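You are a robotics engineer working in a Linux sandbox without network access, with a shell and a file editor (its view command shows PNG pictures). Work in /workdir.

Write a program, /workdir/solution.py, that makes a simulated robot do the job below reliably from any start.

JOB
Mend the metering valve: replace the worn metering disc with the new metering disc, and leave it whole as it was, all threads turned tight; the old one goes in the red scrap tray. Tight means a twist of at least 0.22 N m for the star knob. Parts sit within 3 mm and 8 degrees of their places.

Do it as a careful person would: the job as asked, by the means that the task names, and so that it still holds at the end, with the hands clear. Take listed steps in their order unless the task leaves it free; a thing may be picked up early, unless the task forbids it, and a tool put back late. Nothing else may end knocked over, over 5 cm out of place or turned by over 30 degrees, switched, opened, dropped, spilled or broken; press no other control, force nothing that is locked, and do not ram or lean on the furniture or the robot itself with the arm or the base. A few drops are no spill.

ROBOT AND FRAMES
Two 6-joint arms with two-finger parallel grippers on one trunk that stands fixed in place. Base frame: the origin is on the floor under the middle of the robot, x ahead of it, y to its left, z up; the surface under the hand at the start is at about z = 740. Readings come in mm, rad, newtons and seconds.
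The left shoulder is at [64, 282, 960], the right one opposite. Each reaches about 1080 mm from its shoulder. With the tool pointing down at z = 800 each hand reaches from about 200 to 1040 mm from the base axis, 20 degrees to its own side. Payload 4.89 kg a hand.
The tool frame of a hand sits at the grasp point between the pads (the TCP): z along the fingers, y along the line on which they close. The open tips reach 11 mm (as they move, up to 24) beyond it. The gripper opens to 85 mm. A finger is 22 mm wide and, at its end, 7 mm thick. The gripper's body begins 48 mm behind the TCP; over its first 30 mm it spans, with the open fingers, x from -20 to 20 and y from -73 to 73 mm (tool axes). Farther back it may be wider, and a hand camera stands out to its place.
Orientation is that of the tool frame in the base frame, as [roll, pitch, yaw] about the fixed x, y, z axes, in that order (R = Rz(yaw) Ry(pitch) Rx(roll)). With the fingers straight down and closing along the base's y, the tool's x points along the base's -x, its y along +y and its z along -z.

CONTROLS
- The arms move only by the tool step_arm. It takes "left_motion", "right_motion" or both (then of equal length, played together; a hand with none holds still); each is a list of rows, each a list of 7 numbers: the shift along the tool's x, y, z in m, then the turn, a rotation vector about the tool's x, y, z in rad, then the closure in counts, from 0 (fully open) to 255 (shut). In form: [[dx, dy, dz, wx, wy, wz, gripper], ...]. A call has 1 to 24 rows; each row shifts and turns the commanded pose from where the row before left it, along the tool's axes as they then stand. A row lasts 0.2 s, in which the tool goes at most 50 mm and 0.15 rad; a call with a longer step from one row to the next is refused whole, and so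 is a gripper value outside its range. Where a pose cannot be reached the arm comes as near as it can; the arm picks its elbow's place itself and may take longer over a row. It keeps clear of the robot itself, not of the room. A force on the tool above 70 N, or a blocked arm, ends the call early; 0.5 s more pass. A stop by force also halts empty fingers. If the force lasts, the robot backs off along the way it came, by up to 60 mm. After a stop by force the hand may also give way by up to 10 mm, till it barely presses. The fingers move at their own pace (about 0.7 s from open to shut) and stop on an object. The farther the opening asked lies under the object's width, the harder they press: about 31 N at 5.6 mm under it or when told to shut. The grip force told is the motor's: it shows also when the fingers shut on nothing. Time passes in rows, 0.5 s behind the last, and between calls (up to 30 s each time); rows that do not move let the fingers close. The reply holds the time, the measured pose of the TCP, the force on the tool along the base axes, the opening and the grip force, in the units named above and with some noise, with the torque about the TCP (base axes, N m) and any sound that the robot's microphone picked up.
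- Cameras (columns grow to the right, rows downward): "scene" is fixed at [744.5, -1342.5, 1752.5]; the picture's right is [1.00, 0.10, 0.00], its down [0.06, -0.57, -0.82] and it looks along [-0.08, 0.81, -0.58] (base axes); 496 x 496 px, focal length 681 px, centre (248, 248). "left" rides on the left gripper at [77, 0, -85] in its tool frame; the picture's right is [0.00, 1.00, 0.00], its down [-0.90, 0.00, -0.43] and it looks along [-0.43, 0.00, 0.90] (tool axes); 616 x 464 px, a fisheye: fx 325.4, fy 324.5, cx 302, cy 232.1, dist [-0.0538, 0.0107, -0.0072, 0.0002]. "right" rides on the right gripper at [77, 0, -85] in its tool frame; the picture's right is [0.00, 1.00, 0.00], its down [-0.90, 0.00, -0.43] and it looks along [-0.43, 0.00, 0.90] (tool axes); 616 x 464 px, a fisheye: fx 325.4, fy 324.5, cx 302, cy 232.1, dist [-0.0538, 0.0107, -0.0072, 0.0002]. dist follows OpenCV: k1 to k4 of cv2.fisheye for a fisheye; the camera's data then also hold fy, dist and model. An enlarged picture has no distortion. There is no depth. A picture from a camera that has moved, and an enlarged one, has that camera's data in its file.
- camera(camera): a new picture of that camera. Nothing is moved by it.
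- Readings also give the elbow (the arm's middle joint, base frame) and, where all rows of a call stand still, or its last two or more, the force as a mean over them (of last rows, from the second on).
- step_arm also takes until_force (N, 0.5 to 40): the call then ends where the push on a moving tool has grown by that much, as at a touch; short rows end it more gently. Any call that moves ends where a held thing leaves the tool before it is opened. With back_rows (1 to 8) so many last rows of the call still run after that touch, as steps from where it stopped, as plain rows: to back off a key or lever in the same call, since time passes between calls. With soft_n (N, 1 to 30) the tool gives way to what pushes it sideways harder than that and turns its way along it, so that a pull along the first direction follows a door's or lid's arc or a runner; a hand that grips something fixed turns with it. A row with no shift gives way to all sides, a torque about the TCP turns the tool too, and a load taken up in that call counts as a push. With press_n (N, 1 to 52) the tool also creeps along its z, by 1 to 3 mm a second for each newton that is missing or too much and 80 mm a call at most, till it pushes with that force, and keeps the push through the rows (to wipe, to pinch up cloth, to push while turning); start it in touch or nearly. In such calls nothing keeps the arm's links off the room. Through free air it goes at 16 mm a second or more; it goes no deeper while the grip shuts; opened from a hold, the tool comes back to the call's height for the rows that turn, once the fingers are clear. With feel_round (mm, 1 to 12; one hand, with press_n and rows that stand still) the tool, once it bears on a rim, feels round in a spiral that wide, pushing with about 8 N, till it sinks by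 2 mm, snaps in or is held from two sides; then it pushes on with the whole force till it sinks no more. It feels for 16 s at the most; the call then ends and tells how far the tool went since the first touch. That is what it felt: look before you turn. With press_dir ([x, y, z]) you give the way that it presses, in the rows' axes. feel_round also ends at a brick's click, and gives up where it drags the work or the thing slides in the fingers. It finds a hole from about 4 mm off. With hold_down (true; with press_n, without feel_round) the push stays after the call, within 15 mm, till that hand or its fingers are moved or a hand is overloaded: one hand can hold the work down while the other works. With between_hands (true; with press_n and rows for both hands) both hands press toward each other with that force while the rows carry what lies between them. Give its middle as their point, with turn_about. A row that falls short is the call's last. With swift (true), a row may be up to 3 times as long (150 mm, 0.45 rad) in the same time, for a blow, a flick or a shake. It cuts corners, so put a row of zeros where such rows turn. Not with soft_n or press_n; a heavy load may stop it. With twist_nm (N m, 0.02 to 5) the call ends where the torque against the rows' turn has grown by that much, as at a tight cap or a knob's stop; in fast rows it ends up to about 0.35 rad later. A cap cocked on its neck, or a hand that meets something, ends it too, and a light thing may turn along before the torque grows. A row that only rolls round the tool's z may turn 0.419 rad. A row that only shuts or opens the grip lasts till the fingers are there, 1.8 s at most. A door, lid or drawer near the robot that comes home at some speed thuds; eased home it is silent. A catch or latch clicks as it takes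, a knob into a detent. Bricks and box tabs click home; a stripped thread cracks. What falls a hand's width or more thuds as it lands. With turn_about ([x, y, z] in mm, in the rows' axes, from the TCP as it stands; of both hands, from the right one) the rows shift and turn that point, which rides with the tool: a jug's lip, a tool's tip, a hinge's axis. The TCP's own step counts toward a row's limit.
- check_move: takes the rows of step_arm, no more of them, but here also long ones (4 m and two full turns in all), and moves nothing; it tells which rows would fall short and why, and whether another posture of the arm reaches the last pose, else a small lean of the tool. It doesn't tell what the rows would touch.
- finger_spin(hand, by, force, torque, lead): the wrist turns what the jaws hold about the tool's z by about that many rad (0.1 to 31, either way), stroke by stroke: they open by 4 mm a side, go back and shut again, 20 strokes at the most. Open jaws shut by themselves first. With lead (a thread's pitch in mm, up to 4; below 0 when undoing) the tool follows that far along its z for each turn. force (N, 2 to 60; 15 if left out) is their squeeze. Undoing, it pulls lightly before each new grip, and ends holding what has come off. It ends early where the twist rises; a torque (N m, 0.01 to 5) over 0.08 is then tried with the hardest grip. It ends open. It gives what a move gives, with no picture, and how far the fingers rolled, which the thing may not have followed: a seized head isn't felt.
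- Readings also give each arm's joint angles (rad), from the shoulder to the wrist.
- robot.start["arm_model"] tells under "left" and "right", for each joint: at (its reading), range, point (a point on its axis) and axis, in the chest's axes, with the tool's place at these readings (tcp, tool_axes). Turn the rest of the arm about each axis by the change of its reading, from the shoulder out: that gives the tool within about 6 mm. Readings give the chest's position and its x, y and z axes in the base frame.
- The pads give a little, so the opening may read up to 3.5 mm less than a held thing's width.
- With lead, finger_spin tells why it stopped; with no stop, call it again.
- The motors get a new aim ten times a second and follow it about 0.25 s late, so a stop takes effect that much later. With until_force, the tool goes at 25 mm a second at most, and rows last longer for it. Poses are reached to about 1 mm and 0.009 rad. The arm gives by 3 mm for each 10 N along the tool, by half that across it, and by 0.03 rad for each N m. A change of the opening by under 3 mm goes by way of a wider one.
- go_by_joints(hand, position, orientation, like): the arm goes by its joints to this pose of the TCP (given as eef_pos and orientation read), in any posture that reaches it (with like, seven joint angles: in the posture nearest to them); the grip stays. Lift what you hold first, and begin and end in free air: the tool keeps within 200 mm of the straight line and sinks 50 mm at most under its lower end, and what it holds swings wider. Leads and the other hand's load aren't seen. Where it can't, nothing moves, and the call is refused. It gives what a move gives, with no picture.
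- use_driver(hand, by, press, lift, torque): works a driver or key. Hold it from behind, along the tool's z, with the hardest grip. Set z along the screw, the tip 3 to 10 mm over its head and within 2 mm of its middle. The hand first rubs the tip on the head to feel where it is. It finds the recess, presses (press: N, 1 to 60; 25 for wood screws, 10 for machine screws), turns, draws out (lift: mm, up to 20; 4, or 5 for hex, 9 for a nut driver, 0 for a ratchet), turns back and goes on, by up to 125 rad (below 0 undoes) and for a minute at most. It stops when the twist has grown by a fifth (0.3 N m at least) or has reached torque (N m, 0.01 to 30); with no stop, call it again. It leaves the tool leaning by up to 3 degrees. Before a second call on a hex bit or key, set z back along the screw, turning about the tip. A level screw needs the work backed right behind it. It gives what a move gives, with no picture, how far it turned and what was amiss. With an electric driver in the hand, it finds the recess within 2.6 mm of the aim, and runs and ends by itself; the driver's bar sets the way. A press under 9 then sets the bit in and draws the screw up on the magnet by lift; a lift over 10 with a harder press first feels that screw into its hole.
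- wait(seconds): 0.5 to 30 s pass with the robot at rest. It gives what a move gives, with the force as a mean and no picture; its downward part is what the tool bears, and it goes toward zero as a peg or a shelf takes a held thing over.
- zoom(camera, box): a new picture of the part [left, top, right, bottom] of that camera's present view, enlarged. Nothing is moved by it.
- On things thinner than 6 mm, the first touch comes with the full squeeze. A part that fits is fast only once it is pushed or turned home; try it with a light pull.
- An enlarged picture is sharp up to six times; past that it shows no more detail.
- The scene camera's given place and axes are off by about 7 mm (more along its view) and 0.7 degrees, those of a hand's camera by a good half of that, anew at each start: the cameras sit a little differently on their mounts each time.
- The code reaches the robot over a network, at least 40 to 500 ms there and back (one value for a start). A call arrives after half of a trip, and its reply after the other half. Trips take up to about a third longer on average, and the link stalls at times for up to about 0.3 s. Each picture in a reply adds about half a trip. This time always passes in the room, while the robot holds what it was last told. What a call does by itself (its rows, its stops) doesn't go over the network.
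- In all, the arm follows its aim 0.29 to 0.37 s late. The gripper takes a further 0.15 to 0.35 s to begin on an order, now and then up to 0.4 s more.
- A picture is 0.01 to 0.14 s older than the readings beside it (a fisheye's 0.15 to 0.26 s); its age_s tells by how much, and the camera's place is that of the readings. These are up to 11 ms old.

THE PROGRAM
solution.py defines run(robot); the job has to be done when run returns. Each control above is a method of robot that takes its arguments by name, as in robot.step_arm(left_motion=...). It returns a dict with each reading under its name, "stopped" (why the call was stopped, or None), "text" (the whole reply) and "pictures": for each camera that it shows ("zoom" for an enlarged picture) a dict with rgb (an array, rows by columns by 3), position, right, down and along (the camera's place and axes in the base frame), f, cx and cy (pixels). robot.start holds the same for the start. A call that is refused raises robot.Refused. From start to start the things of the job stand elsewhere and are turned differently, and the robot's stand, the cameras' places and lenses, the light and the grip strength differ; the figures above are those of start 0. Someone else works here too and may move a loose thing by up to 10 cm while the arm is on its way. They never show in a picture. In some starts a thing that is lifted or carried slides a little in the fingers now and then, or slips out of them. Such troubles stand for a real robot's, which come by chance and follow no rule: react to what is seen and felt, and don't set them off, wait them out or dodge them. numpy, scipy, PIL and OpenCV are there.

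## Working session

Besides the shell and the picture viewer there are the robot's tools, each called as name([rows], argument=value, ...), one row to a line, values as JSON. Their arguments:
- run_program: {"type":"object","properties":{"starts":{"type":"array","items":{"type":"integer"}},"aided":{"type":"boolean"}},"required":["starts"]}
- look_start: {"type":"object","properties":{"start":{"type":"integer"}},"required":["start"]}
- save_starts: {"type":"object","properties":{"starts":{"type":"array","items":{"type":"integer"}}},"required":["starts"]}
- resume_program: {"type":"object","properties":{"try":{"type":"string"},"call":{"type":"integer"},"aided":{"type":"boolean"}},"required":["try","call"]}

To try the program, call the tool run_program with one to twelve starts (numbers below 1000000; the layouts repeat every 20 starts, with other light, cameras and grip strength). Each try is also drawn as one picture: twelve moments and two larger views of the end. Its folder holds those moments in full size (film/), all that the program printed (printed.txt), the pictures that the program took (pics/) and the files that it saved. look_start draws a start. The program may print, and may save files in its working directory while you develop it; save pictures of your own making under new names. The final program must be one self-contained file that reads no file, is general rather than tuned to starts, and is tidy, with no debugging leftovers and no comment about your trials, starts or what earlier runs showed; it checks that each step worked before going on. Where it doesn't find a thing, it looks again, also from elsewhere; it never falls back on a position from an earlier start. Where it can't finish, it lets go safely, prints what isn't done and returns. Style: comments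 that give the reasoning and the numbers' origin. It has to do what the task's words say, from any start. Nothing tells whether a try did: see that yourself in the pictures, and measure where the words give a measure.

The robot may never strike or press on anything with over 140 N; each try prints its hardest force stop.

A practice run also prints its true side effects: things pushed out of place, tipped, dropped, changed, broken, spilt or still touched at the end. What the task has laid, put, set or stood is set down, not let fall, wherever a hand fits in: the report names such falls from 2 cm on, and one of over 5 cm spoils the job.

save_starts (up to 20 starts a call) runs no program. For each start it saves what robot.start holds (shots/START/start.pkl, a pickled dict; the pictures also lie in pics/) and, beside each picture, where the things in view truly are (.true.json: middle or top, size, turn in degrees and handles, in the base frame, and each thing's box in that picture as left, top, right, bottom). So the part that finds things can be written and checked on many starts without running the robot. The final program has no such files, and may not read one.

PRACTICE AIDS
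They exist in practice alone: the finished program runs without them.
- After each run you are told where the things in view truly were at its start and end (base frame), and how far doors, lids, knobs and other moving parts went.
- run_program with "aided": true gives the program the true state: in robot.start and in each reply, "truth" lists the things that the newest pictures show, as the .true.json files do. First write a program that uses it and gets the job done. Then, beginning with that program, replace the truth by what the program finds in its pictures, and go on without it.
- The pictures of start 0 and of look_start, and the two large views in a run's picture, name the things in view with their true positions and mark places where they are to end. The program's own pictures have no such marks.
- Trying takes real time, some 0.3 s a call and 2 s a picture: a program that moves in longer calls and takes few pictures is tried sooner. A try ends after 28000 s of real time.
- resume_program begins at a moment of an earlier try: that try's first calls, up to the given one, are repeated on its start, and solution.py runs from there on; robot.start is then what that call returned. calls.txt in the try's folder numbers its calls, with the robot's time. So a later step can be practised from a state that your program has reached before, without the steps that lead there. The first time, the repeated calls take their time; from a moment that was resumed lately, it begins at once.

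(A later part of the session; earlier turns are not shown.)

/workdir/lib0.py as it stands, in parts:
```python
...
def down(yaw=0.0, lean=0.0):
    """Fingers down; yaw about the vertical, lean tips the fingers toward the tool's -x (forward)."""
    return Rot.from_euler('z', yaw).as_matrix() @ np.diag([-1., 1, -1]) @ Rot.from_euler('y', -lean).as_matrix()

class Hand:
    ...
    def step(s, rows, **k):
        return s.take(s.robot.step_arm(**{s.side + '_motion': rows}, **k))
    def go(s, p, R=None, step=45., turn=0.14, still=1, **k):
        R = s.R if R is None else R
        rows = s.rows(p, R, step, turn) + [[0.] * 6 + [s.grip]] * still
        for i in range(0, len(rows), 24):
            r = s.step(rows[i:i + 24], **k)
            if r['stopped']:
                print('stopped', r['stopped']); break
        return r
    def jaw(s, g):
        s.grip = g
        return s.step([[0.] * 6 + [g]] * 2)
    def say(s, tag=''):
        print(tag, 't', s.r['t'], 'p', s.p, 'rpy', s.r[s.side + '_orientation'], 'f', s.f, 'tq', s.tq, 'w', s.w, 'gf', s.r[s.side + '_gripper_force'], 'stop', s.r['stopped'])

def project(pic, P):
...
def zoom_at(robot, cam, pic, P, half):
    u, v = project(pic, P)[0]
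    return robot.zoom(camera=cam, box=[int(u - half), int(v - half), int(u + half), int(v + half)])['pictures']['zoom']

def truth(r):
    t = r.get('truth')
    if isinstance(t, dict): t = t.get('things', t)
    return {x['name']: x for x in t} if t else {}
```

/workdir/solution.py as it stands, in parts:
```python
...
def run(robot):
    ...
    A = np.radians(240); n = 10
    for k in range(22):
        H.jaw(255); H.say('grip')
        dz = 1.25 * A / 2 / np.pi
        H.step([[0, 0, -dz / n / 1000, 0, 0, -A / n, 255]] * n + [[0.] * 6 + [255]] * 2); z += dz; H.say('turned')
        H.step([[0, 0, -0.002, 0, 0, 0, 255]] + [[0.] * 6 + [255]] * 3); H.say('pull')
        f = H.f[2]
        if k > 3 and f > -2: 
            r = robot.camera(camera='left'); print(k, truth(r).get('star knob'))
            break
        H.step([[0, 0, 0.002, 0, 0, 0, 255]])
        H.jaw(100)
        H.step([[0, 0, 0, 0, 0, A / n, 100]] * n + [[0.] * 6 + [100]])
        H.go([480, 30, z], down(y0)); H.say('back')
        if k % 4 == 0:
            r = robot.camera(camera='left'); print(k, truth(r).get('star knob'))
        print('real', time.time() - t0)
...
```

View /workdir/tmp/a.png

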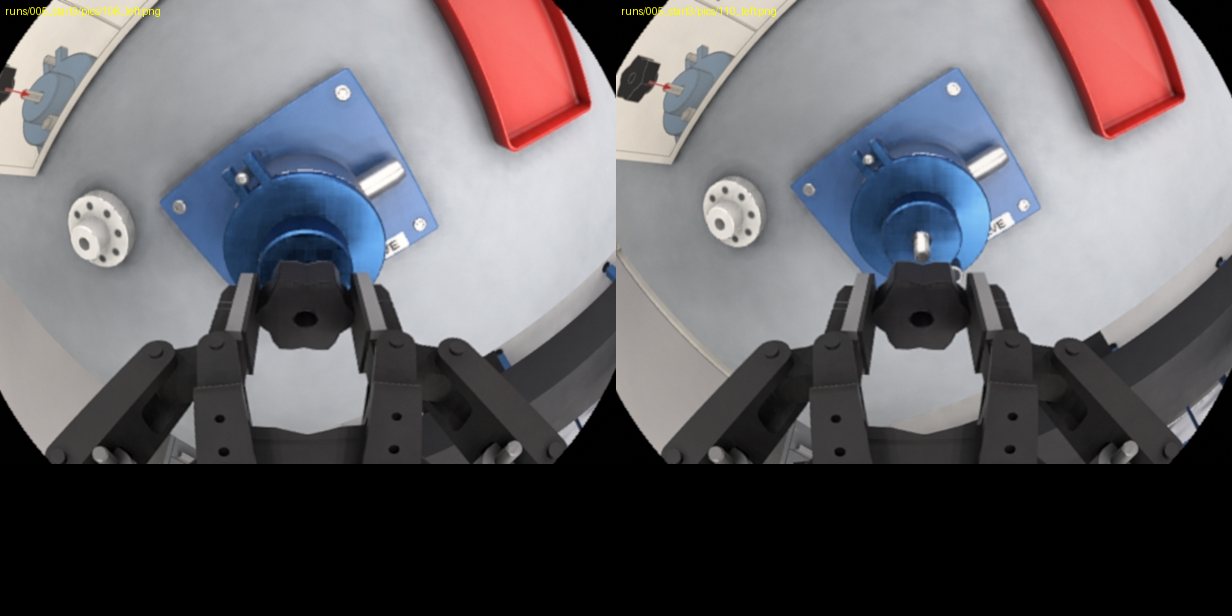

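```bash
cd /workdir; cat > ortho_scene.py <<'EOF'
from lib0 import *
import json
tiles=[]
for i in range(20):
    d=pickle.load(open(f'shots/{i}/start.pkl','rb'))
    T={}
    for c in ['scene','left','right']:
        for t in json.load(open(f'shots/{i}/pics/000_{c}.true.json'))['things']: T[t['name']]=t
    V=np.array(T['star knob']['centre'][:2]); a=np.radians(T['star knob']['yaw']+90)
    U=np.array([np.cos(a),np.sin(a)]); W=np.array([-U[1],U[0]])
    g=np.arange(-190,190)*2.5
    uu,vv=np.meshgrid(-g,-g,indexing='ij')
    P=np.stack([V[0]+uu*U[0]+vv*W[0],V[1]+uu*U[1]+vv*W[1],np.full(uu.shape,740.)],-1)
    pic=d['pictures']['scene']
    m=project(pic,P.reshape(-1,3)).reshape(380,380,2).astype(np.float32)
    im=cv2.remap(pic['rgb'],m[...,0],m[...,1],cv2.INTER_LINEAR)
    for k in range(-4,5):
        cv2.line(im,(190+40*k,0),(190+40*k,6),(255,255,0));cv2.line(im,(0,190+40*k),(6,190+40*k),(255,255,0))
    cv2.putText(im,str(i),(10,25),0,0.7,(255,255,0),2)
    tiles.append(im)
    def loc(n):
        if n not in T: return None
        q=np.array(T[n]['centre'][:2])-V; return (int(q@U),int(q@W),int(T[n]['yaw']-T['star knob']['yaw']))
    print(i,loc('new metering disc'),loc('red scrap tray'),loc('valve leaflet'),loc('label feeder'))
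cv2.imwrite('tmp/a.png',np.vstack([np.hstack(tiles[r*5:r*5+5]) for r in range(4)])[...,::-1])
EOF
python3 ortho_scene.py
```

```text
0 (110, 72, -118) (-8, -186, -19) (297, -33, -6) None
1 (39, 148, 211) (45, -188, -25) (251, -2, -1) None
2 (7, 185, 45) (-7, -186, -16) (252, -54, -8) None
3 (81, 135, 235) (25, -204, -5) (278, -35, 6) (96, -490, 0)
4 (-53, 136, 222) (-56, -194, -6) (291, -46, 3) (96, -490, 0)
5 (-106, 176, -17) (-66, -207, 33) (257, 7, 15) (96, -490, 0)
6 (138, 108, 142) (-72, -147, -18) (301, 23, -1) (96, -490, 0)
7 (101, 201, -45) (22, -173, 23) (249, -92, 8) (96, -490, 0)
8 (-157, 78, 73) (-105, -164, 34) (277, -16, 3) None
9 (-107, 164, 184) (-20, -188, 4) (287, 66, 11) None
10 (133, 152, 201) (-80, -202, -4) (214, -130, -3) (96, -490, 0)
11 (110, 132, 175) (50, -159, 29) (276, 36, -6) None
12 (-121, 79, 15) None (198, 106, 3) None
13 (-41, 171, -87) (9, -201, -28) (236, 21, -7) None
14 (-35, 206, 34) (-82, -190, -33) (201, -40, -2) (96, -490, 0)
15 (14, 230, 131) (-36, -183, 24) (194, 15, 2) (96, -490, 0)
16 (-120, 200, 28) (-61, -201, -3) (307, 50, 5) (96, -490, 0)
17 (38, 182, 103) (31, -172, 15) (239, 0, 1) None
18 (34, 236, 111) (-6, -201, 4) (299, 0, -10) (96, -490, 0)
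19 (8, 255, -72) (24, -176, -7) (243, -4, -3) None
```

View /workdir/tmp/a.png

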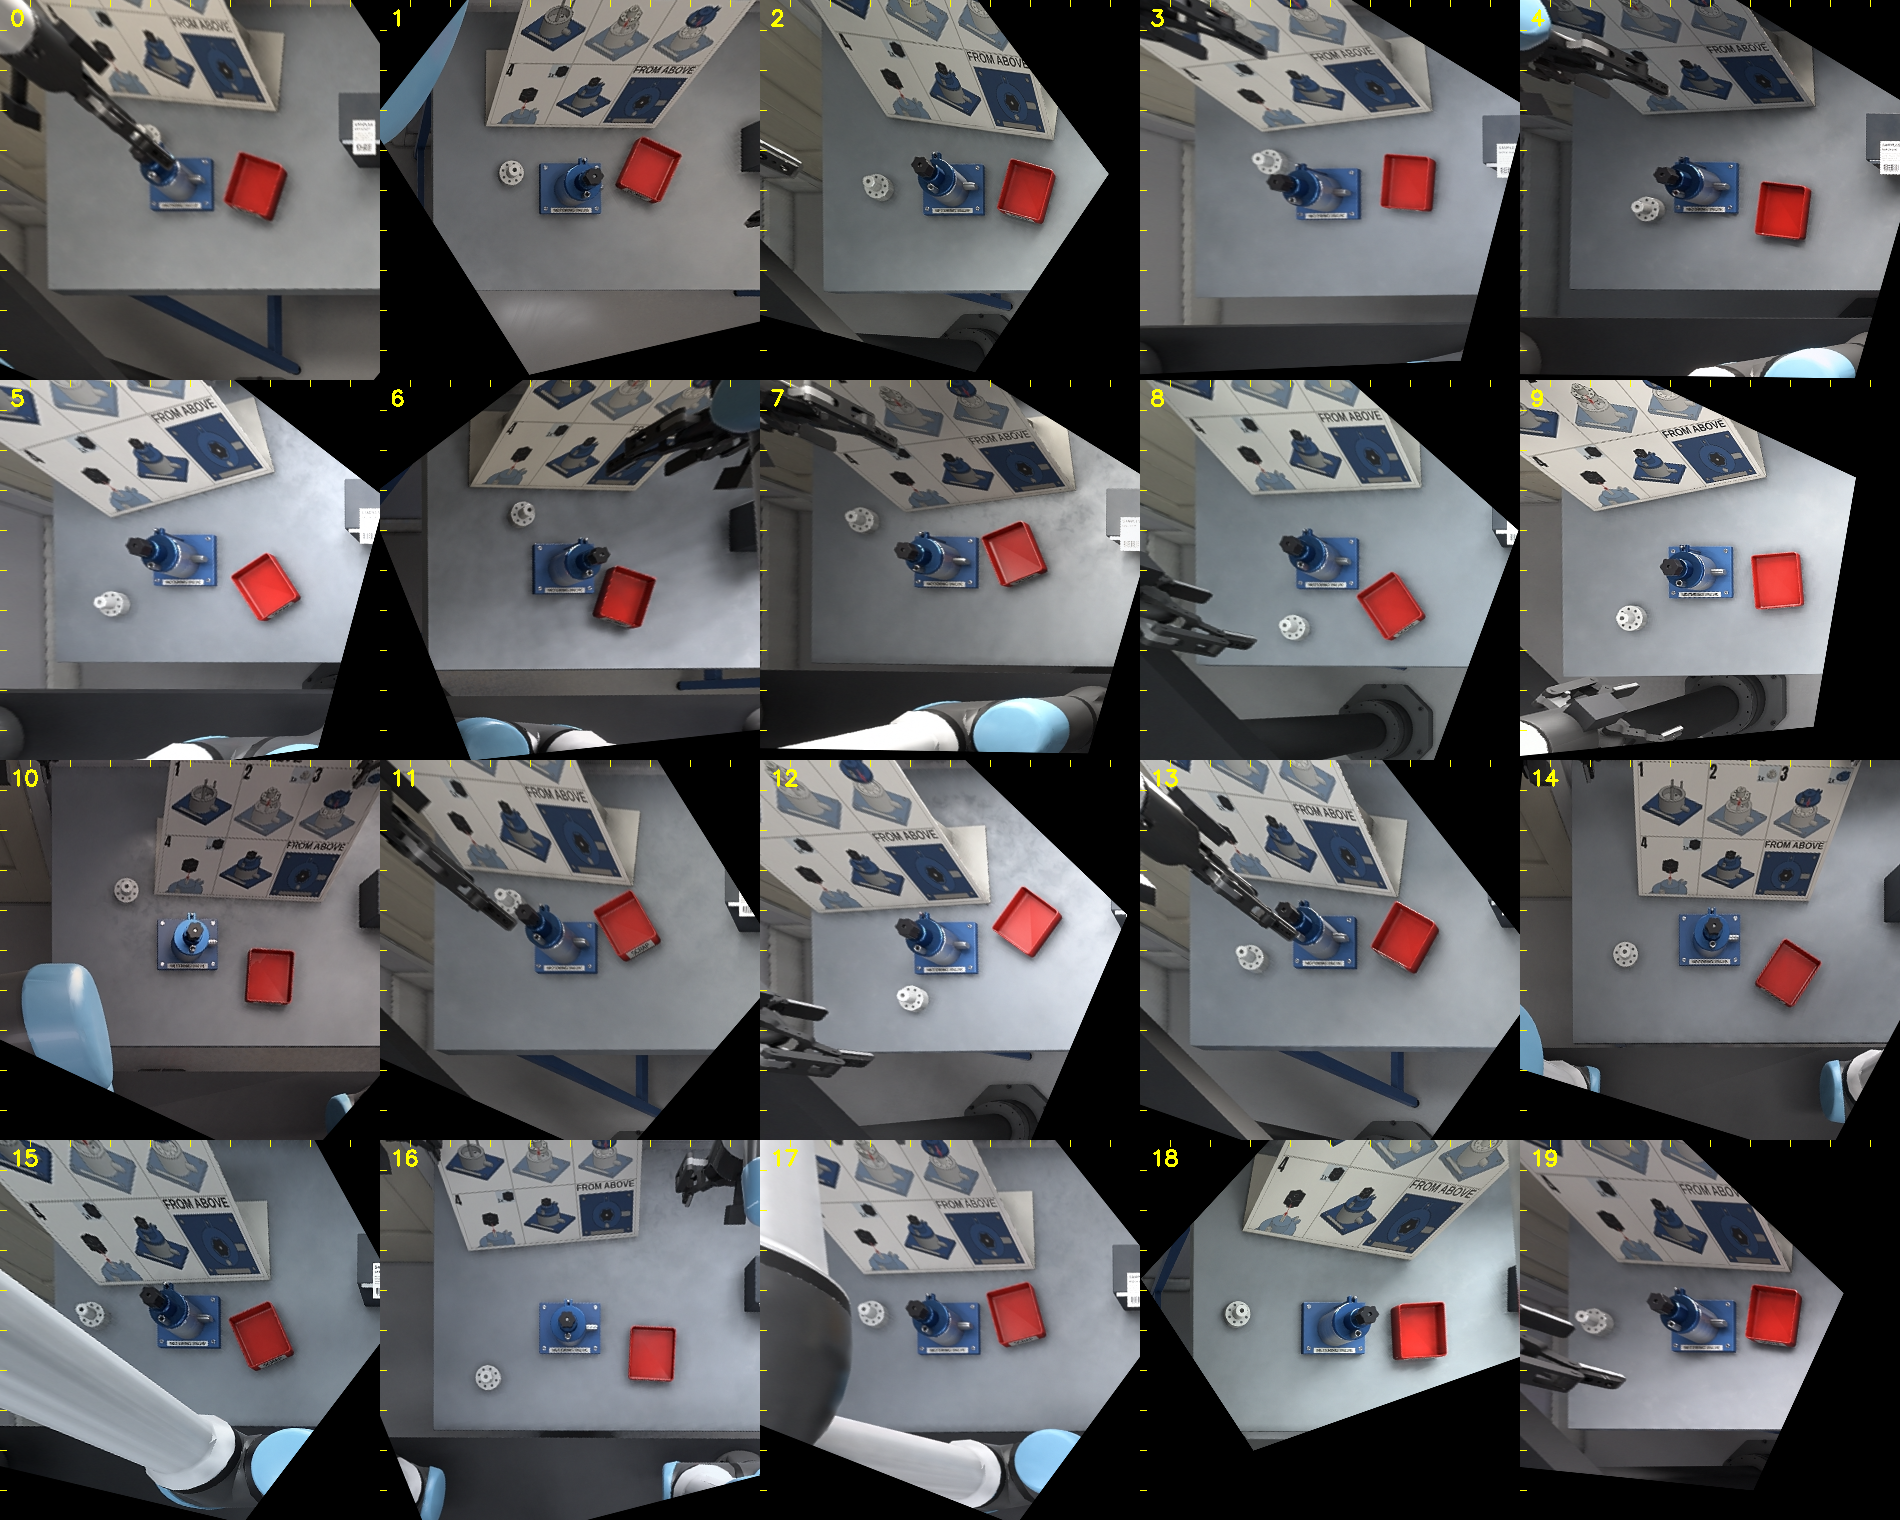

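```bash
cd /workdir; cat > solution.py <<'EOF'
import sys; sys.path.insert(0, '/workdir')
from lib0 import *
def run(robot):
    H = Hand(robot, 'left'); H.grip = 255
    pics = {}
    def snap(tag, P=None, half=100):
        r = robot.camera(camera='left'); pic = r['pictures']['left']
        T = truth(r)
        print(tag, {k: (v.get('centre'), v.get('yaw'), v.get('tilt'), v.get('foot_top_z'), v.get('size')) for k, v in T.items() if 'knob' in k or 'cover' in k or 'disc' in k})
        pic['tcp'] = H.p.copy(); pic['R'] = H.R.copy(); pics[tag] = pic
        if P is not None:
            z = zoom_at(robot, 'left', pic, P, half); z['tcp'] = H.p.copy(); z['R'] = H.R.copy(); pics[tag + 'z'] = z
        pickle.dump(pics, open('pics.pkl', 'wb'))
        return T
    def view(tag, V, yaw, lean, dist=200, half=110):
        R = down(yaw, lean)
        p = np.array(V) - R @ np.array([-0.43, 0, 0.903]) * dist - R @ np.array([77, 0, -85.])
        H.go([H.p[0], H.p[1], max(H.p[2], 900)]); H.go([p[0], p[1], max(p[2], 900)], R);  H.go(p, R, still=2)
        return snap(tag, V, half)
    def setdown(xy, z):
        H.go([xy[0], xy[1], H.p[2]], down(0)); H.go([xy[0], xy[1], z + 6], down(0), still=2)
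        H.step([[0, 0, 0.001, 0, 0, 0, 255]] * 14, until_force=3); H.say('down')
        H.jaw(60); H.go(H.p + [0, 0, 60]); 
    snap('knob_held', H.p + [0, 0, -10], 80)
    setdown([330, 160], 767)
    view('knob_table', [330, 160, 760], 0, 0, 170, 70)
    view('cover0', [480, 30, 810], 0, 0)
    view('cover1', [480, 30, 810], 1.5, 0.4)
    H.go([480, 30, 900], down(0)); H.go([480, 30, 850]); H.go([480, 30, 825], down(0), step=10, still=2); H.say('pre')
    snap('cover_pre')
    H.jaw(255); H.say('cover')
    H.go(H.p + [0, 0, 10], step=3); H.say('lift'); H.go(H.p + [0, 0, 60], step=10); H.say('lift')
    snap('cover_held', H.p + [0, 0, -10], 130)
    setdown([330, 20], 773)
    view('cover_table', [330, 20, 760], 0, 0, 190, 100)
    view('worn0', [480, 30, 800], 0, 0)
    view('worn1', [480, 30, 800], 1.5, 0.4)
    T = view('worn2', [480, 30, 800], 0, -0.44)
    top = T['worn metering disc']['foot_top_z'][1]
    H.go([480, 30, 900], down(0)); H.grip = 90; H.go([480, 30, 850]); H.go([480, 30, top + 9], down(0), step=10, still=2); H.say('pre')
    snap('worn_pre')
    H.jaw(255); H.say('worn')
    H.go(H.p + [0, 0, 10], step=3); H.say('lift'); H.go(H.p + [0, 0, 65], step=10); H.say('lift')
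    snap('worn_held', H.p + [0, 0, -10], 130)
EOF
```

```text
(no output)
```

resume_program(try="runs/005_start3", call=87, aided=true)

```text
start 3: the program ran to its end; ended at 259 s after 65 calls; force stops 0; side effects: mv worn is still touched; picture: runs/006_start3/film.png
truly, at the start (base frame, mm): new metering disc middle [561.0, 165.0, 756.0], turned 145.0 degrees; valve cover middle [488.0, 30.0, 804.0], turned -90.0 degrees; star knob middle [480.0, 30.0, 827.0], turned -90.0 degrees; scrap top [505.0, -174.0, 744.0], turned -95.0 degrees; red scrap tray middle [505.0, -174.0, 751.0], turned -95.0 degrees; valve leaflet middle [758.0, -5.0, 873.0], turned -84.0 degrees; address label middle [531.0, -460.0, 815.0], turned -90.0 degrees; label feeder middle [576.0, -460.0, 777.0], turned -90.0 degrees
truly, at the end (base frame, mm): new metering disc middle [561.0, 165.0, 756.0], turned 145.0 degrees; valve cover middle [337.0, 21.0, 752.0], turned -90.0 degrees; star knob middle [331.0, 160.0, 750.0], turned -35.0 degrees; worn metering disc middle [480.0, 30.0, 867.0], turned -90.0 degrees; scrap top [505.0, -174.0, 744.0], turned -95.0 degrees; red scrap tray middle [505.0, -174.0, 751.0], turned -95.0 degrees; valve leaflet middle [758.0, -5.0, 873.0], turned -84.0 degrees; address label middle [531.0, -460.0, 815.0], turned -90.0 degrees; label feeder middle [576.0, -460.0, 777.0], turned -90.0 degrees
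.0]), 'star knob': ([331.0, 160.0, 750.0], -35.0, 0, [740.0, 761.0], [40.0, 40.0, 21.0]), 'worn metering disc': ([480.0, 30.0, 792.0], -90.0, 0, [776.0, 808.0], [60.0, 60.0, 32.0])}
worn0 {'new metering disc': ([561.0, 165.0, 756.0], 145.0, 0, [740.0, 772.0], [60.0, 60.0, 32.0]), 'valve cover': ([337.0, 21.0, 752.0], -90.0, 0, [740.0, 765.0], [84.0, 99.0, 25.0]), 'star knob': ([331.0, 160.0, 750.0], -35.0, 0, [740.0, 761.0], [40.0, 40.0, 21.0]), 'worn metering disc': ([480.0, 30.0, 792.0], -90.0, 0, [776.0, 808.0], [60.0, 60.0, 32.0])}
worn1 {'new metering disc': ([561.0, 165.0, 756.0], 145.0, 0, [740.0, 772.0], [60.0, 60.0, 32.0]), 'valve cover': ([337.0, 21.0, 752.0], -90.0, 0, [740.0, 765.0], [84.0, 99.0, 25.0]), 'star knob': ([331.0, 160.0, 750.0], -35.0, 0, [740.0, 761.0], [40.0, 40.0, 21.0]), 'worn metering disc': ([480.0, 30.0, 792.0], -90.0, 0, [776.0, 808.0], [60.0, 60.0, 32.0])}
worn2 {'new metering disc': ([561.0, 165.0, 756.0], 145.0, 0, [740.0, 772.0], [60.0, 60.0, 32.0]), 'valve cover': ([337.0, 21.0, 752.0], -90.0, 0, [740.0, 765.0], [84.0, 99.0, 25.0]), 'star knob': ([331.0, 160.0, 750.0], -35.0, 0, [740.0, 761.0], [40.0, 40.0, 21.0]), 'worn metering disc': ([480.0, 30.0, 792.0], -90.0, 0, [776.0, 808.0], [60.0, 60.0, 32.0])}
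pre t 251.3 p [479.8  30.8 817.2] rpy [-3.141, 0.004, -3.135] f [ 0.9 -0.3  0.7] tq [-0.04  0.   -0.01] w 55.3 gf 0.0 stop None
worn_pre {'new metering disc': ([561.0, 165.0, 756.0], 145.0, 0, [740.0, 772.0], [60.0, 60.0, 32.0]), 'valve cover': ([337.0, 21.0, 752.0], -90.0, 0, [740.0, 765.0], [84.0, 99.0, 25.0]), 'star knob': ([331.0, 160.0, 750.0], -35.0, 0, [740.0, 761.0], [40.0, 40.0, 21.0]), 'worn metering disc': ([480.0, 30.0, 792.0], -90.0, 0, [776.0, 808.0], [60.0, 60.0, 32.0])}
worn t 253.6 p [479.9  30.4 817.4] rpy [-3.141, 0.002, -3.135] f [-0.1 -1.9  0.8] tq [ 0.    0.   -0.01] w 28.0 gf 42.9 stop None
lift t 255.6 p [479.5  30.4 826.3] rpy [3.141, 0.0, -3.134] f [ 0.3 -0.5 -0.6] tq [0.06 0.04 0.02] w 28.0 gf 42.4 stop None
lift t 258.1 p [479.7  30.2 892. ] rpy [3.141, 0.002, -3.134] f [ 0.   0.4 -0.1] tq [ 0.03  0.03 -0.02] w 28.0 gf 42.8 stop None
worn_held {'new metering disc': ([561.0, 165.0, 756.0], 145.0, 0, [740.0, 772.0], [60.0, 60.0, 32.0]), 'valve cover': ([337.0, 21.0, 752.0], -90.0, 0, [740.0, 765.0], [84.0, 99.0, 25.0]), 'star knob': ([331.0, 160.0, 750.0], -35.0, 0, [740.0, 761.0], [40.0, 40.0, 21.0]), 'worn metering disc': ([480.0, 30.0, 867.0], -90.0, 0, [851.0, 883.0], [60.0, 60.0, 32.0])}
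```

```bash
cd /workdir; grep -v "{" runs/006_start3/printed.txt | cut -c1-170; grep -E "^(knob_held|cover_held)" runs/006_start3/printed.txt | cut -c1-400; cat > pm.py <<'EOF'
import sys,pickle,cv2,numpy as np
P=pickle.load(open(sys.argv[1],'rb')); cols=int(sys.argv[2]); size=int(sys.argv[3]); keys=sys.argv[4:] or list(P)
W=np.zeros((size*((len(keys)+cols-1)//cols),size*cols,3),np.uint8)
for j,k in enumerate(keys):
    im=P[k]['rgb']; s=size/max(im.shape[:2]); im=cv2.resize(im,None,fx=s,fy=s,interpolation=cv2.INTER_AREA)
    cv2.putText(im,str(k),(5,18),0,0.6,(255,255,0),1)
    W[j//cols*size:j//cols*size+im.shape[0],j%cols*size:j%cols*size+im.shape[1]]=im
cv2.imwrite('tmp/a.png',W[...,::-1])
EOF
python3 pm.py runs/006_start3/pics.pkl 4 480 knob_heldz knob_tablez cover0z cover1z cover_pre cover_heldz cover_tablez worn0z worn1z worn2z worn_pre worn_heldz
```

```text
down t 173.1 p [330.2 160.1 767.1] rpy [-3.133, 0.0, 3.14] f [-0.1  0.2  0.4] tq [ 0.02 -0.03 -0.04] w 39.2 gf 42.6 stop stopped in row 8 (left hand): the force on the to
pre t 202.0 p [480.1  29.9 825.1] rpy [-3.14, 0.0, -3.141] f [-0.3  0.6 -0.2] tq [ 0.05 -0.01  0.01] w 64.7 gf 0.0 stop None
cover t 205.0 p [480.1  29.8 825.3] rpy [-3.14, 0.0, -3.141] f [ 1.  -0.1  0.2] tq [ 0.02 -0.01 -0.01] w 43.9 gf 42.9 stop None
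lift t 206.9 p [479.9  29.8 834.8] rpy [-3.14, 0.0, -3.141] f [-0.5  0.2 -1.1] tq [ 0.    0.02 -0.02] w 43.9 gf 42.7 stop None
lift t 209.3 p [479.7  29.7 894.7] rpy [-3.14, 0.0, -3.141] f [ 0.6 -0.2 -1.9] tq [-0.01  0.01 -0.01] w 43.9 gf 42.4 stop None
down t 216.6 p [329.8  21.4 773.3] rpy [3.14, 0.002, -3.141] f [-0.5  0.6 -0.9] tq [-0.07 -0.01 -0.02] w 43.9 gf 42.6 stop stopped in row 9 (left hand): the force on the 
pre t 251.3 p [479.8  30.8 817.2] rpy [-3.141, 0.004, -3.135] f [ 0.9 -0.3  0.7] tq [-0.04  0.   -0.01] w 55.3 gf 0.0 stop None
worn t 253.6 p [479.9  30.4 817.4] rpy [-3.141, 0.002, -3.135] f [-0.1 -1.9  0.8] tq [ 0.    0.   -0.01] w 28.0 gf 42.9 stop None
lift t 255.6 p [479.5  30.4 826.3] rpy [3.141, 0.0, -3.134] f [ 0.3 -0.5 -0.6] tq [0.06 0.04 0.02] w 28.0 gf 42.4 stop None
lift t 258.1 p [479.7  30.2 892. ] rpy [3.141, 0.002, -3.134] f [ 0.   0.4 -0.1] tq [ 0.03  0.03 -0.02] w 28.0 gf 42.8 stop None
knob_held {'new metering disc': ([561.0, 165.0, 756.0], 145.0, 0, [740.0, 772.0], [60.0, 60.0, 32.0]), 'valve cover': ([487.0, 30.0, 804.0], -90.0, 0, [792.0, 817.0], [84.0, 99.0, 25.0]), 'star knob': ([480.0, 32.0, 868.0], 112.0, 0, [857.0, 878.0], [40.0, 40.0, 21.0])}
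cover_held {'new metering disc': ([561.0, 165.0, 756.0], 145.0, 0, [740.0, 772.0], [60.0, 60.0, 32.0]), 'valve cover': ([487.0, 29.0, 874.0], -90.0, 0, [862.0, 887.0], [84.0, 99.0, 25.0]), 'star knob': ([331.0, 160.0, 750.0], -35.0, 0, [740.0, 761.0], [40.0, 40.0, 21.0]), 'worn metering disc': ([480.0, 30.0, 792.0], -90.0, 0, [776.0, 808.0], [60.0, 60.0, 32.0])}
```

View /workdir/tmp/a.png

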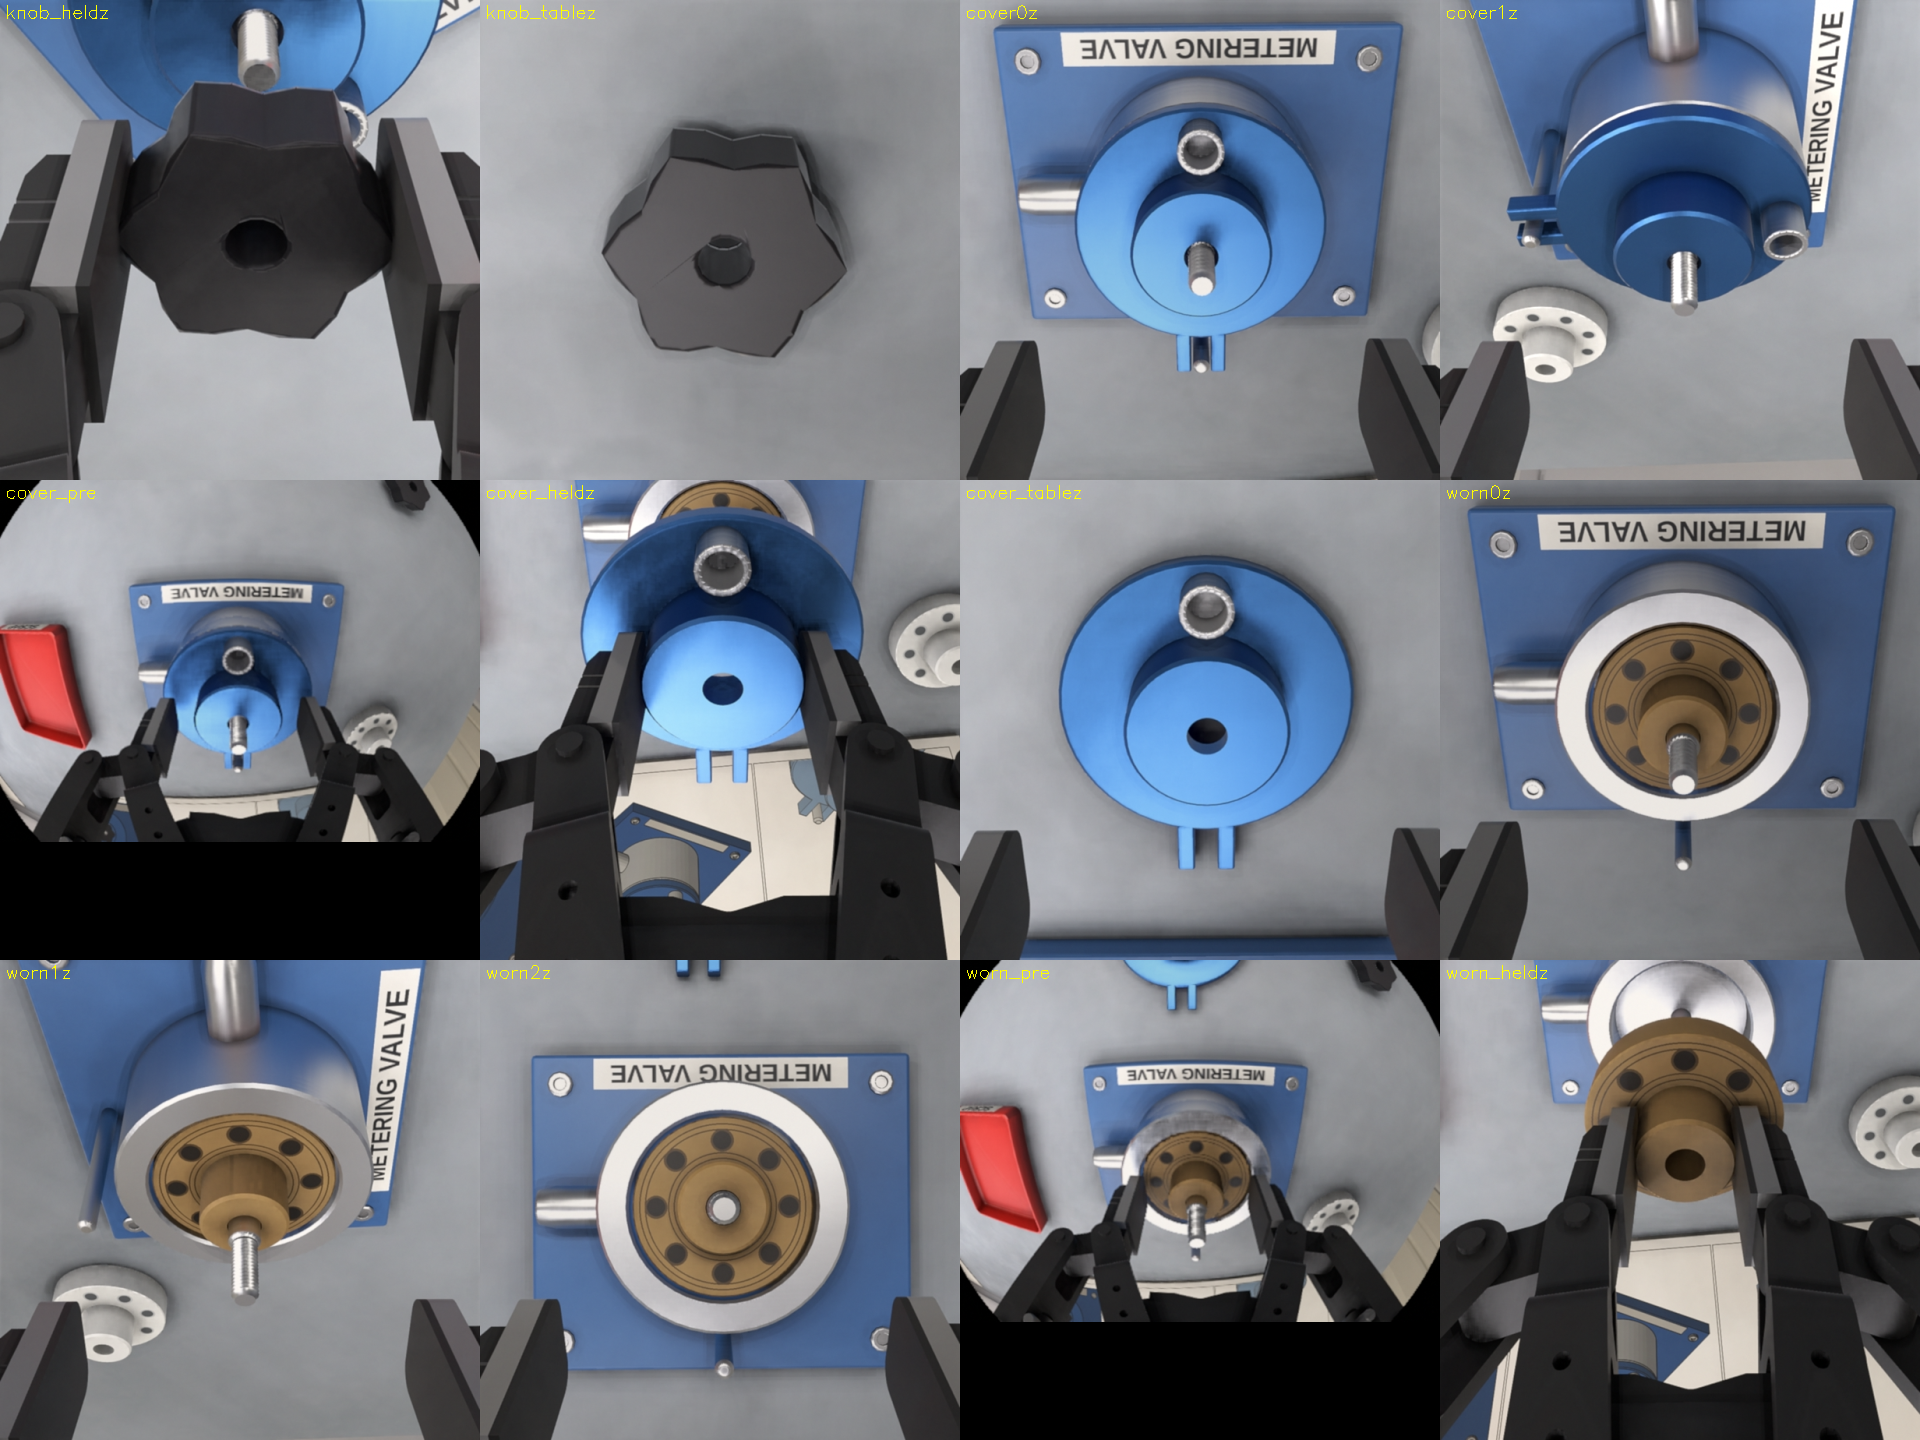

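```bash
cd /workdir; tail -2 runs/006_start3/calls.txt; cat > ex.py <<'EOF'
from lib0 import *
class Ex:
    def __init__(s, robot, grip=0):
        s.robot = robot; s.H = Hand(robot, 'left'); s.H.grip = grip; s.pics = {}
    def snap(s, tag, P=None, half=100, keep=True):
        H = s.H
        r = s.robot.camera(camera='left'); pic = r['pictures']['left']
        T = truth(r)
        print(tag, {k[:4]: (v.get('centre'), v.get('yaw'), v.get('tilt'), v.get('foot_top_z')) for k, v in T.items() if 'knob' in k or 'cover' in k or 'disc' in k})
        pic['tcp'] = H.p.copy(); pic['R'] = H.R.copy(); s.pics[tag] = pic
        if P is not None:
            z = zoom_at(s.robot, 'left', pic, P, half); z['tcp'] = H.p.copy(); z['R'] = H.R.copy(); s.pics[tag + 'z'] = z
        pickle.dump(s.pics, open('pics.pkl', 'wb'))
        return T
    def view(s, tag, V, yaw, lean, dist=200, half=110):
        H = s.H
        R = down(yaw, lean)
        p = np.array(V) - R @ np.array([-0.43, 0, 0.903]) * dist - R @ np.array([77, 0, -85.])
        H.go([H.p[0], H.p[1], max(H.p[2], 900)]); H.go([p[0], p[1], max(p[2], 900)], R);  H.go(p, R, still=2)
        return s.snap(tag, V, half)
    def setdown(s, xy, z, yaw=0, g=60):
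        H = s.H
        H.go([xy[0], xy[1], H.p[2]], down(yaw)); H.go([xy[0], xy[1], z + 6], down(yaw), still=2)
        H.step([[0, 0, 0.001, 0, 0, 0, 255]] * 14, until_force=3); H.say('down')
        H.jaw(g); H.go(H.p + [0, 0, 60])
    def pick(s, xy, z, yaw, g=60):
        H = s.H; H.grip = g
        H.go([H.p[0], H.p[1], 900]); H.go([*xy, 900], down(yaw)); H.go([*xy, z + 30], down(yaw)); H.go([*xy, z], down(yaw), step=10, still=2); H.say('pre')
        H.jaw(255); H.say('grip'); H.go(H.p + [0, 0, 10], step=3); H.go([*xy, 900])
    def insert(s, xy, z0, z1, yaw, f=5):
        H = s.H
        H.go([*xy, 900], down(yaw)); H.go([*xy, z0], down(yaw), still=2); H.say('above')
        while H.p[2] > z1:
            r = H.step([[0, 0, 0.002, 0, 0, 0, 255]] * 5 + [[0.] * 6 + [255]] * 2, until_force=f); H.say('ins')
            if r['stopped']: print(r['stopped'], r['text'][-300:]); break
EOF
cat > solution.py <<'EOF'
import sys; sys.path.insert(0, '/workdir')
from ex import *
def run(robot):
    E = Ex(robot, 255); H = E.H
    E.setdown([505, -174], 785, g=110)
    E.view('tray', [505, -174, 750], 0, 0, 230, 120)
    E.view('empty0', [480, 30, 800], 0, 0)
    E.view('empty1', [480, 30, 800], 1.5, 0.4)
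    E.view('empty2', [480, 30, 800], -1.5, 0.0)
    E.view('empty3', [480, 30, 800], 0, -0.44)
    E.pick([561, 165], 781, np.radians(10), 90)
    E.snap('new_held', H.p + [0, 0, -10], 130)
    E.insert([480, 30], 880, 805, 0)
    E.snap('new_in', H.p + [0, 0, -10], 130)
    H.jaw(110); H.go(H.p + [0, 0, 60])
    E.view('new0', [480, 30, 800], 0, 0)
    E.pick([329.8, 21], 773.3, 0, 50)
    E.insert([480, 30], 870, 815, 0)
    E.snap('cover_in', H.p + [0, 0, -10], 130)
    H.jaw(60); H.go(H.p + [0, 0, 60])
    E.view('cov0', [480, 30, 800], 0, 0)
    E.pick([330.7, 160], 767, 0, 50)
    E.snap('knob_held', H.p + [0, 0, -10], 80)
    E.insert([480, 30], 870, 840, np.radians(90))
    E.snap('knob_on', H.p + [0, 0, -10], 80)
EOF
```

```text
151 258.4 s camera
152 258.9 s zoom
```

resume_program(try="runs/006_start3", call=152, aided=true)

```text
start 3: the program ran to its end; ended at 405 s after 95 calls; force stops 0; side effects: mv knob is still touched; picture: runs/007_start3/film.png
truly, at the start (base frame, mm): new metering disc middle [561.0, 165.0, 756.0], turned 145.0 degrees; valve cover middle [488.0, 30.0, 804.0], turned -90.0 degrees; star knob middle [480.0, 30.0, 827.0], turned -90.0 degrees; scrap top [505.0, -174.0, 744.0], turned -95.0 degrees; red scrap tray middle [505.0, -174.0, 751.0], turned -95.0 degrees; valve leaflet middle [758.0, -5.0, 873.0], turned -84.0 degrees; address label middle [531.0, -460.0, 815.0], turned -90.0 degrees; label feeder middle [576.0, -460.0, 777.0], turned -90.0 degrees
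truly, at the end (base frame, mm): valve cover middle [487.0, 30.0, 804.0], turned -89.0 degrees; star knob middle [480.0, 30.0, 835.0], turned 56.0 degrees; worn metering disc middle [499.0, -192.0, 764.0], turned 74.0 degrees; scrap top [505.0, -174.0, 744.0], turned -95.0 degrees; red scrap tray middle [505.0, -174.0, 751.0], turned -95.0 degrees; valve leaflet middle [758.0, -5.0, 873.0], turned -84.0 degrees; address label middle [531.0, -460.0, 815.0], turned -90.0 degrees; label feeder middle [576.0, -460.0, 777.0], turned -90.0 degrees
91, -2.443]
chest position: [0.0, 0.1, 959.9]
chest axes: [[1.0, 0.0, 0.0], [0.0, 1.0, 0.0], [0.0, 0.0, 1.0]]
stopped in row 6 (left hand): the force on the tool changed by as much as was asked; the commanded pose now lies on the row's line, as far along as the tool got
cover_in {'new ': ([480.0, 30.0, 792.0], 136.0, 0, [776.0, 808.0]), 'valv': ([487.0, 30.0, 805.0], -89.0, 0, [792.0, 817.0]), 'star': ([331.0, 160.0, 750.0], -35.0, 0, [740.0, 761.0]), 'worn': ([499.0, -192.0, 764.0], 74.0, 133, [725.0, 804.0])}
cov0 {'new ': ([480.0, 30.0, 792.0], 136.0, 0, [776.0, 808.0]), 'valv': ([487.0, 30.0, 804.0], -89.0, 0, [792.0, 817.0]), 'star': ([331.0, 160.0, 750.0], -35.0, 0, [740.0, 761.0]), 'worn': ([499.0, -192.0, 764.0], 74.0, 133, [725.0, 804.0])}
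pre t 387.2 p [329.9 159.9 766.8] rpy [3.142, 0.0, -3.141] f [-0.2 -0.2  0.2] tq [ 0.01  0.01 -0.03] w 68.5 gf 0.0 stop None
grip t 389.8 p [330.  159.9 766.9] rpy [3.142, 0.0, -3.141] f [-0.2 -0.1 -1.4] tq [ 0.02  0.   -0.01] w 39.2 gf 42.7 stop None
knob_held {'new ': ([480.0, 30.0, 792.0], 136.0, 0, [776.0, 808.0]), 'valv': ([487.0, 30.0, 804.0], -89.0, 0, [792.0, 817.0]), 'star': ([332.0, 159.0, 884.0], -35.0, 0, [873.0, 894.0]), 'worn': ([499.0, -192.0, 764.0], 74.0, 133, [725.0, 804.0])}
above t 399.6 p [480.1  30.3 870.1] rpy [-3.142, 0.0, -1.567] f [ 0.1  0.3 -0.5] tq [ 0.   -0.03  0.01] w 39.2 gf 42.3 stop None
ins t 401.8 p [479.9  30.1 860.5] rpy [-3.142, 0.0, -1.567] f [ 1.  -0.7  0.6] tq [-0.05 -0.02 -0.01] w 39.2 gf 42.7 stop None
ins t 404.1 p [480.1  29.4 851. ] rpy [3.14, 0.0, -1.567] f [ 0.1 -0.2  0.9] tq [-0.07  0.07  0.  ] w 39.2 gf 41.9 stop stopped in row 7 (left hand): the force on the tool changed by as much as was asked; the commanded pose now lies on the row's line, as far along as the tool got
stopped in row 7 (left hand): the force on the tool changed by as much as was asked; the commanded pose now lies on the row's line, as far along as the tool got rn about the tool's z of: [5.061, -0.873]
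chest position: [0.0, 0.1, 959.9]
chest axes: [[1.0, 0.0, 0.0], [0.0, 1.0, 0.0], [0.0, 0.0, 1.0]]
stopped in row 7 (left hand): the force on the tool changed by as much as was asked; the commanded pose now lies on the row's line, as far along as the tool got
knob_on {'new ': ([480.0, 30.0, 792.0], 136.0, 0, [776.0, 808.0]), 'valv': ([487.0, 30.0, 804.0], -89.0, 0, [792.0, 817.0]), 'star': ([480.0, 30.0, 835.0], 56.0, 0, [824.0, 846.0]), 'worn': ([499.0, -192.0, 764.0], 74.0, 133, [725.0, 804.0])}
```

```bash
cd /workdir; grep -v "^chest" runs/007_start3/printed.txt | cut -c1-200 | head -32; sed -n 150,165p runs/007_start3/calls.txt | tr '\n' ';'; python3 pm.py runs/007_start3/pics.pkl 4 480 trayz empty0z empty1z empty3z new_heldz new_inz cover_inz knob_onz
```

```text
down t 264.2 p [ 500.  -129.3  875.6] rpy [3.14, -0.002, 3.141] f [ 0.2 -0.5 -0.5] tq [-0.05  0.    0.  ] w 28.0 gf 42.9 stop None
tray {'new ': ([561.0, 165.0, 756.0], 145.0, 0, [740.0, 772.0]), 'valv': ([338.0, 21.0, 752.0], -90.0, 0, [740.0, 765.0]), 'star': ([331.0, 160.0, 750.0], -35.0, 0, [740.0, 761.0]), 'worn': ([499.0, -
empty0 {'new ': ([561.0, 165.0, 756.0], 145.0, 0, [740.0, 772.0]), 'valv': ([338.0, 21.0, 752.0], -90.0, 0, [740.0, 765.0]), 'star': ([331.0, 160.0, 750.0], -35.0, 0, [740.0, 761.0]), 'worn': ([499.0,
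empty1 {'new ': ([561.0, 165.0, 756.0], 145.0, 0, [740.0, 772.0]), 'valv': ([338.0, 21.0, 752.0], -90.0, 0, [740.0, 765.0]), 'star': ([331.0, 160.0, 750.0], -35.0, 0, [740.0, 761.0]), 'worn': ([499.0,
empty2 {'new ': ([561.0, 165.0, 756.0], 145.0, 0, [740.0, 772.0]), 'valv': ([338.0, 21.0, 752.0], -90.0, 0, [740.0, 765.0]), 'star': ([331.0, 160.0, 750.0], -35.0, 0, [740.0, 761.0]), 'worn': ([499.0,
empty3 {'new ': ([561.0, 165.0, 756.0], 145.0, 0, [740.0, 772.0]), 'valv': ([338.0, 21.0, 752.0], -90.0, 0, [740.0, 765.0]), 'star': ([331.0, 160.0, 750.0], -35.0, 0, [740.0, 761.0]), 'worn': ([499.0,
pre t 308.0 p [560.1 165.  781. ] rpy [3.14, 0.002, -2.969] f [-1.2 -0.2 -0.7] tq [ 0.   -0.01  0.01] w 54.7 gf 0.1 stop None
grip t 309.9 p [560.1 165.  781.2] rpy [3.14, 0.002, -2.969] f [-0.7  0.   0.5] tq [ 0.02 -0.02 -0.03] w 28.0 gf 42.5 stop None
new_held {'new ': ([561.0, 166.0, 876.0], 145.0, 0, [860.0, 892.0]), 'valv': ([338.0, 21.0, 752.0], -90.0, 0, [740.0, 765.0]), 'star': ([331.0, 160.0, 750.0], -35.0, 0, [740.0, 761.0]), 'worn': ([499.
above t 317.9 p [480.5  31.  880.1] rpy [3.138, 0.002, -3.138] f [-0.2  0.   0.1] tq [ 0.03 -0.01 -0.01] w 28.0 gf 43.2 stop None
ins t 320.3 p [479.8  31.  869. ] rpy [3.138, 0.002, -3.138] f [ 0.3 -0.5 -0.6] tq [-0.02 -0.01  0.02] w 28.0 gf 42.8 stop None
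ins t 322.6 p [479.8  31.  859.4] rpy [3.138, 0.002, -3.138] f [-0.7 -0.5 -0.8] tq [ 0.02  0.   -0.04] w 28.0 gf 42.6 stop None
ins t 324.9 p [479.2  30.4 850. ] rpy [3.138, 0.002, -3.138] f [ 0.7 -1.3 -0.3] tq [-0.02  0.04  0.  ] w 28.0 gf 42.9 stop None
ins t 327.2 p [479.5  30.4 839.7] rpy [3.141, 0.001, -3.14] f [ 0.1 -3.7  0.4] tq [-0.08  0.05  0.02] w 28.0 gf 42.9 stop None
ins t 329.6 p [479.6  30.5 829.7] rpy [3.138, 0.002, -3.138] f [ 0.1 -0.9 -0.6] tq [-0.02  0.02  0.01] w 28.0 gf 43.3 stop None
ins t 331.9 p [479.7  30.4 819.8] rpy [3.14, 0.002, -3.14] f [-1.3 -3.7  0. ] tq [-0.09  0.   -0.03] w 28.0 gf 42.5 stop None
ins t 333.4 p [479.8  30.5 817.1] rpy [3.138, 0.002, -3.138] f [-0.3 -0.5  1.1] tq [0.   0.05 0.03] w 28.0 gf 42.8 stop stopped in row 4 (left hand): the force on the tool changed by as much as was as
stopped in row 4 (left hand): the force on the tool changed by as much as was asked; the commanded pose now lies on the row's line, as far along as the tool got rn about the tool's z of: [3.491, -2.44
stopped in row 4 (left hand): the force on the tool changed by as much as was asked; the commanded pose now lies on the row's line, as far along as the tool got
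new_in {'new ': ([480.0, 30.0, 792.0], 136.0, 0, [776.0, 808.0]), 'valv': ([338.0, 21.0, 752.0], -90.0, 0, [740.0, 765.0]), 'star': ([331.0, 160.0, 750.0], -35.0, 0, [740.0, 761.0]), 'worn': ([499.0, 
new0 {'new ': ([480.0, 30.0, 792.0], 136.0, 0, [776.0, 808.0]), 'valv': ([338.0, 21.0, 752.0], -90.0, 0, [740.0, 765.0]), 'star': ([331.0, 160.0, 750.0], -35.0, 0, [740.0, 761.0]), 'worn': ([499.0, -1
pre t 349.4 p [330.5  21.4 773.7] rpy [3.14, 0.0, 3.138] f [-0.7 -0.8  0.2] tq [0.   0.01 0.01] w 69.2 gf 0.1 stop None
grip t 352.0 p [330.5  21.3 773.8] rpy [3.14, 0.002, 3.14] f [ 0.2 -0.1  2.6] tq [-0.01  0.   -0.02] w 44.0 gf 42.4 stop None
above t 359.1 p [480.   29.7 870.7] rpy [-3.133, 0.0, -3.135] f [ 0.4  1.3 -1.7] tq [0.02 0.   0.  ] w 44.0 gf 42.4 stop None
ins t 361.5 p [479.   29.9 861.4] rpy [-3.135, 0.0, -3.135] f [ 0.2  1.5 -1.6] tq [0.   0.03 0.  ] w 44.0 gf 42.7 stop None
ins t 363.8 p [479.4  29.7 851.5] rpy [-3.135, 0.0, -3.135] f [-0.4  0.4 -0.9] tq [-0.03 -0.01 -0.01] w 44.0 gf 42.7 stop None
ins t 366.1 p [479.6  29.8 841.3] rpy [-3.135, 0.0, -3.135] f [ 1.   0.4 -1.6] tq [-0.04  0.05 -0.02] w 44.0 gf 41.9 stop None
ins t 368.4 p [480.1  30.  831.9] rpy [-3.135, 0.0, -3.135] f [ 0.1  0.1 -1.9] tq [ 0.02  0.   -0.03] w 44.0 gf 42.4 stop None
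ins t 370.4 p [479.7  29.9 826.1] rpy [-3.138, 0.0, -3.135] f [ 0.6  0.4 -2.1] tq [-0.02  0.    0.02] w 44.0 gf 43.0 stop stopped in row 6 (left hand): the force on the tool changed by as much as was 
stopped in row 6 (left hand): the force on the tool changed by as much as was asked; the commanded pose now lies on the row's line, as far along as the tool got rn about the tool's z of: [3.491, -2.44
stopped in row 6 (left hand): the force on the tool changed by as much as was asked; the commanded pose now lies on the row's line, as far along as the tool got
cover_in {'new ': ([480.0, 30.0, 792.0], 136.0, 0, [776.0, 808.0]), 'valv': ([487.0, 30.0, 805.0], -89.0, 0, [792.0, 817.0]), 'star': ([331.0, 160.0, 750.0], -35.0, 0, [740.0, 761.0]), 'worn': ([499.0
150 256.8 s step_arm;151 256.9 s camera;152 257.4 s zoom;153 259.3 s step_arm;154 260.4 s step_arm;155 264.2 s step_arm;156 265.9 s step_arm;157 267.4 s step_arm;158 268.8 s step_arm;159 269.9 s step_arm;160 271.0 s step_arm;161 271.3 s camera;162 271.7 s zoom;163 273.1 s step_arm;164 275.1 s step_arm;165 276.6 s step_arm;
```

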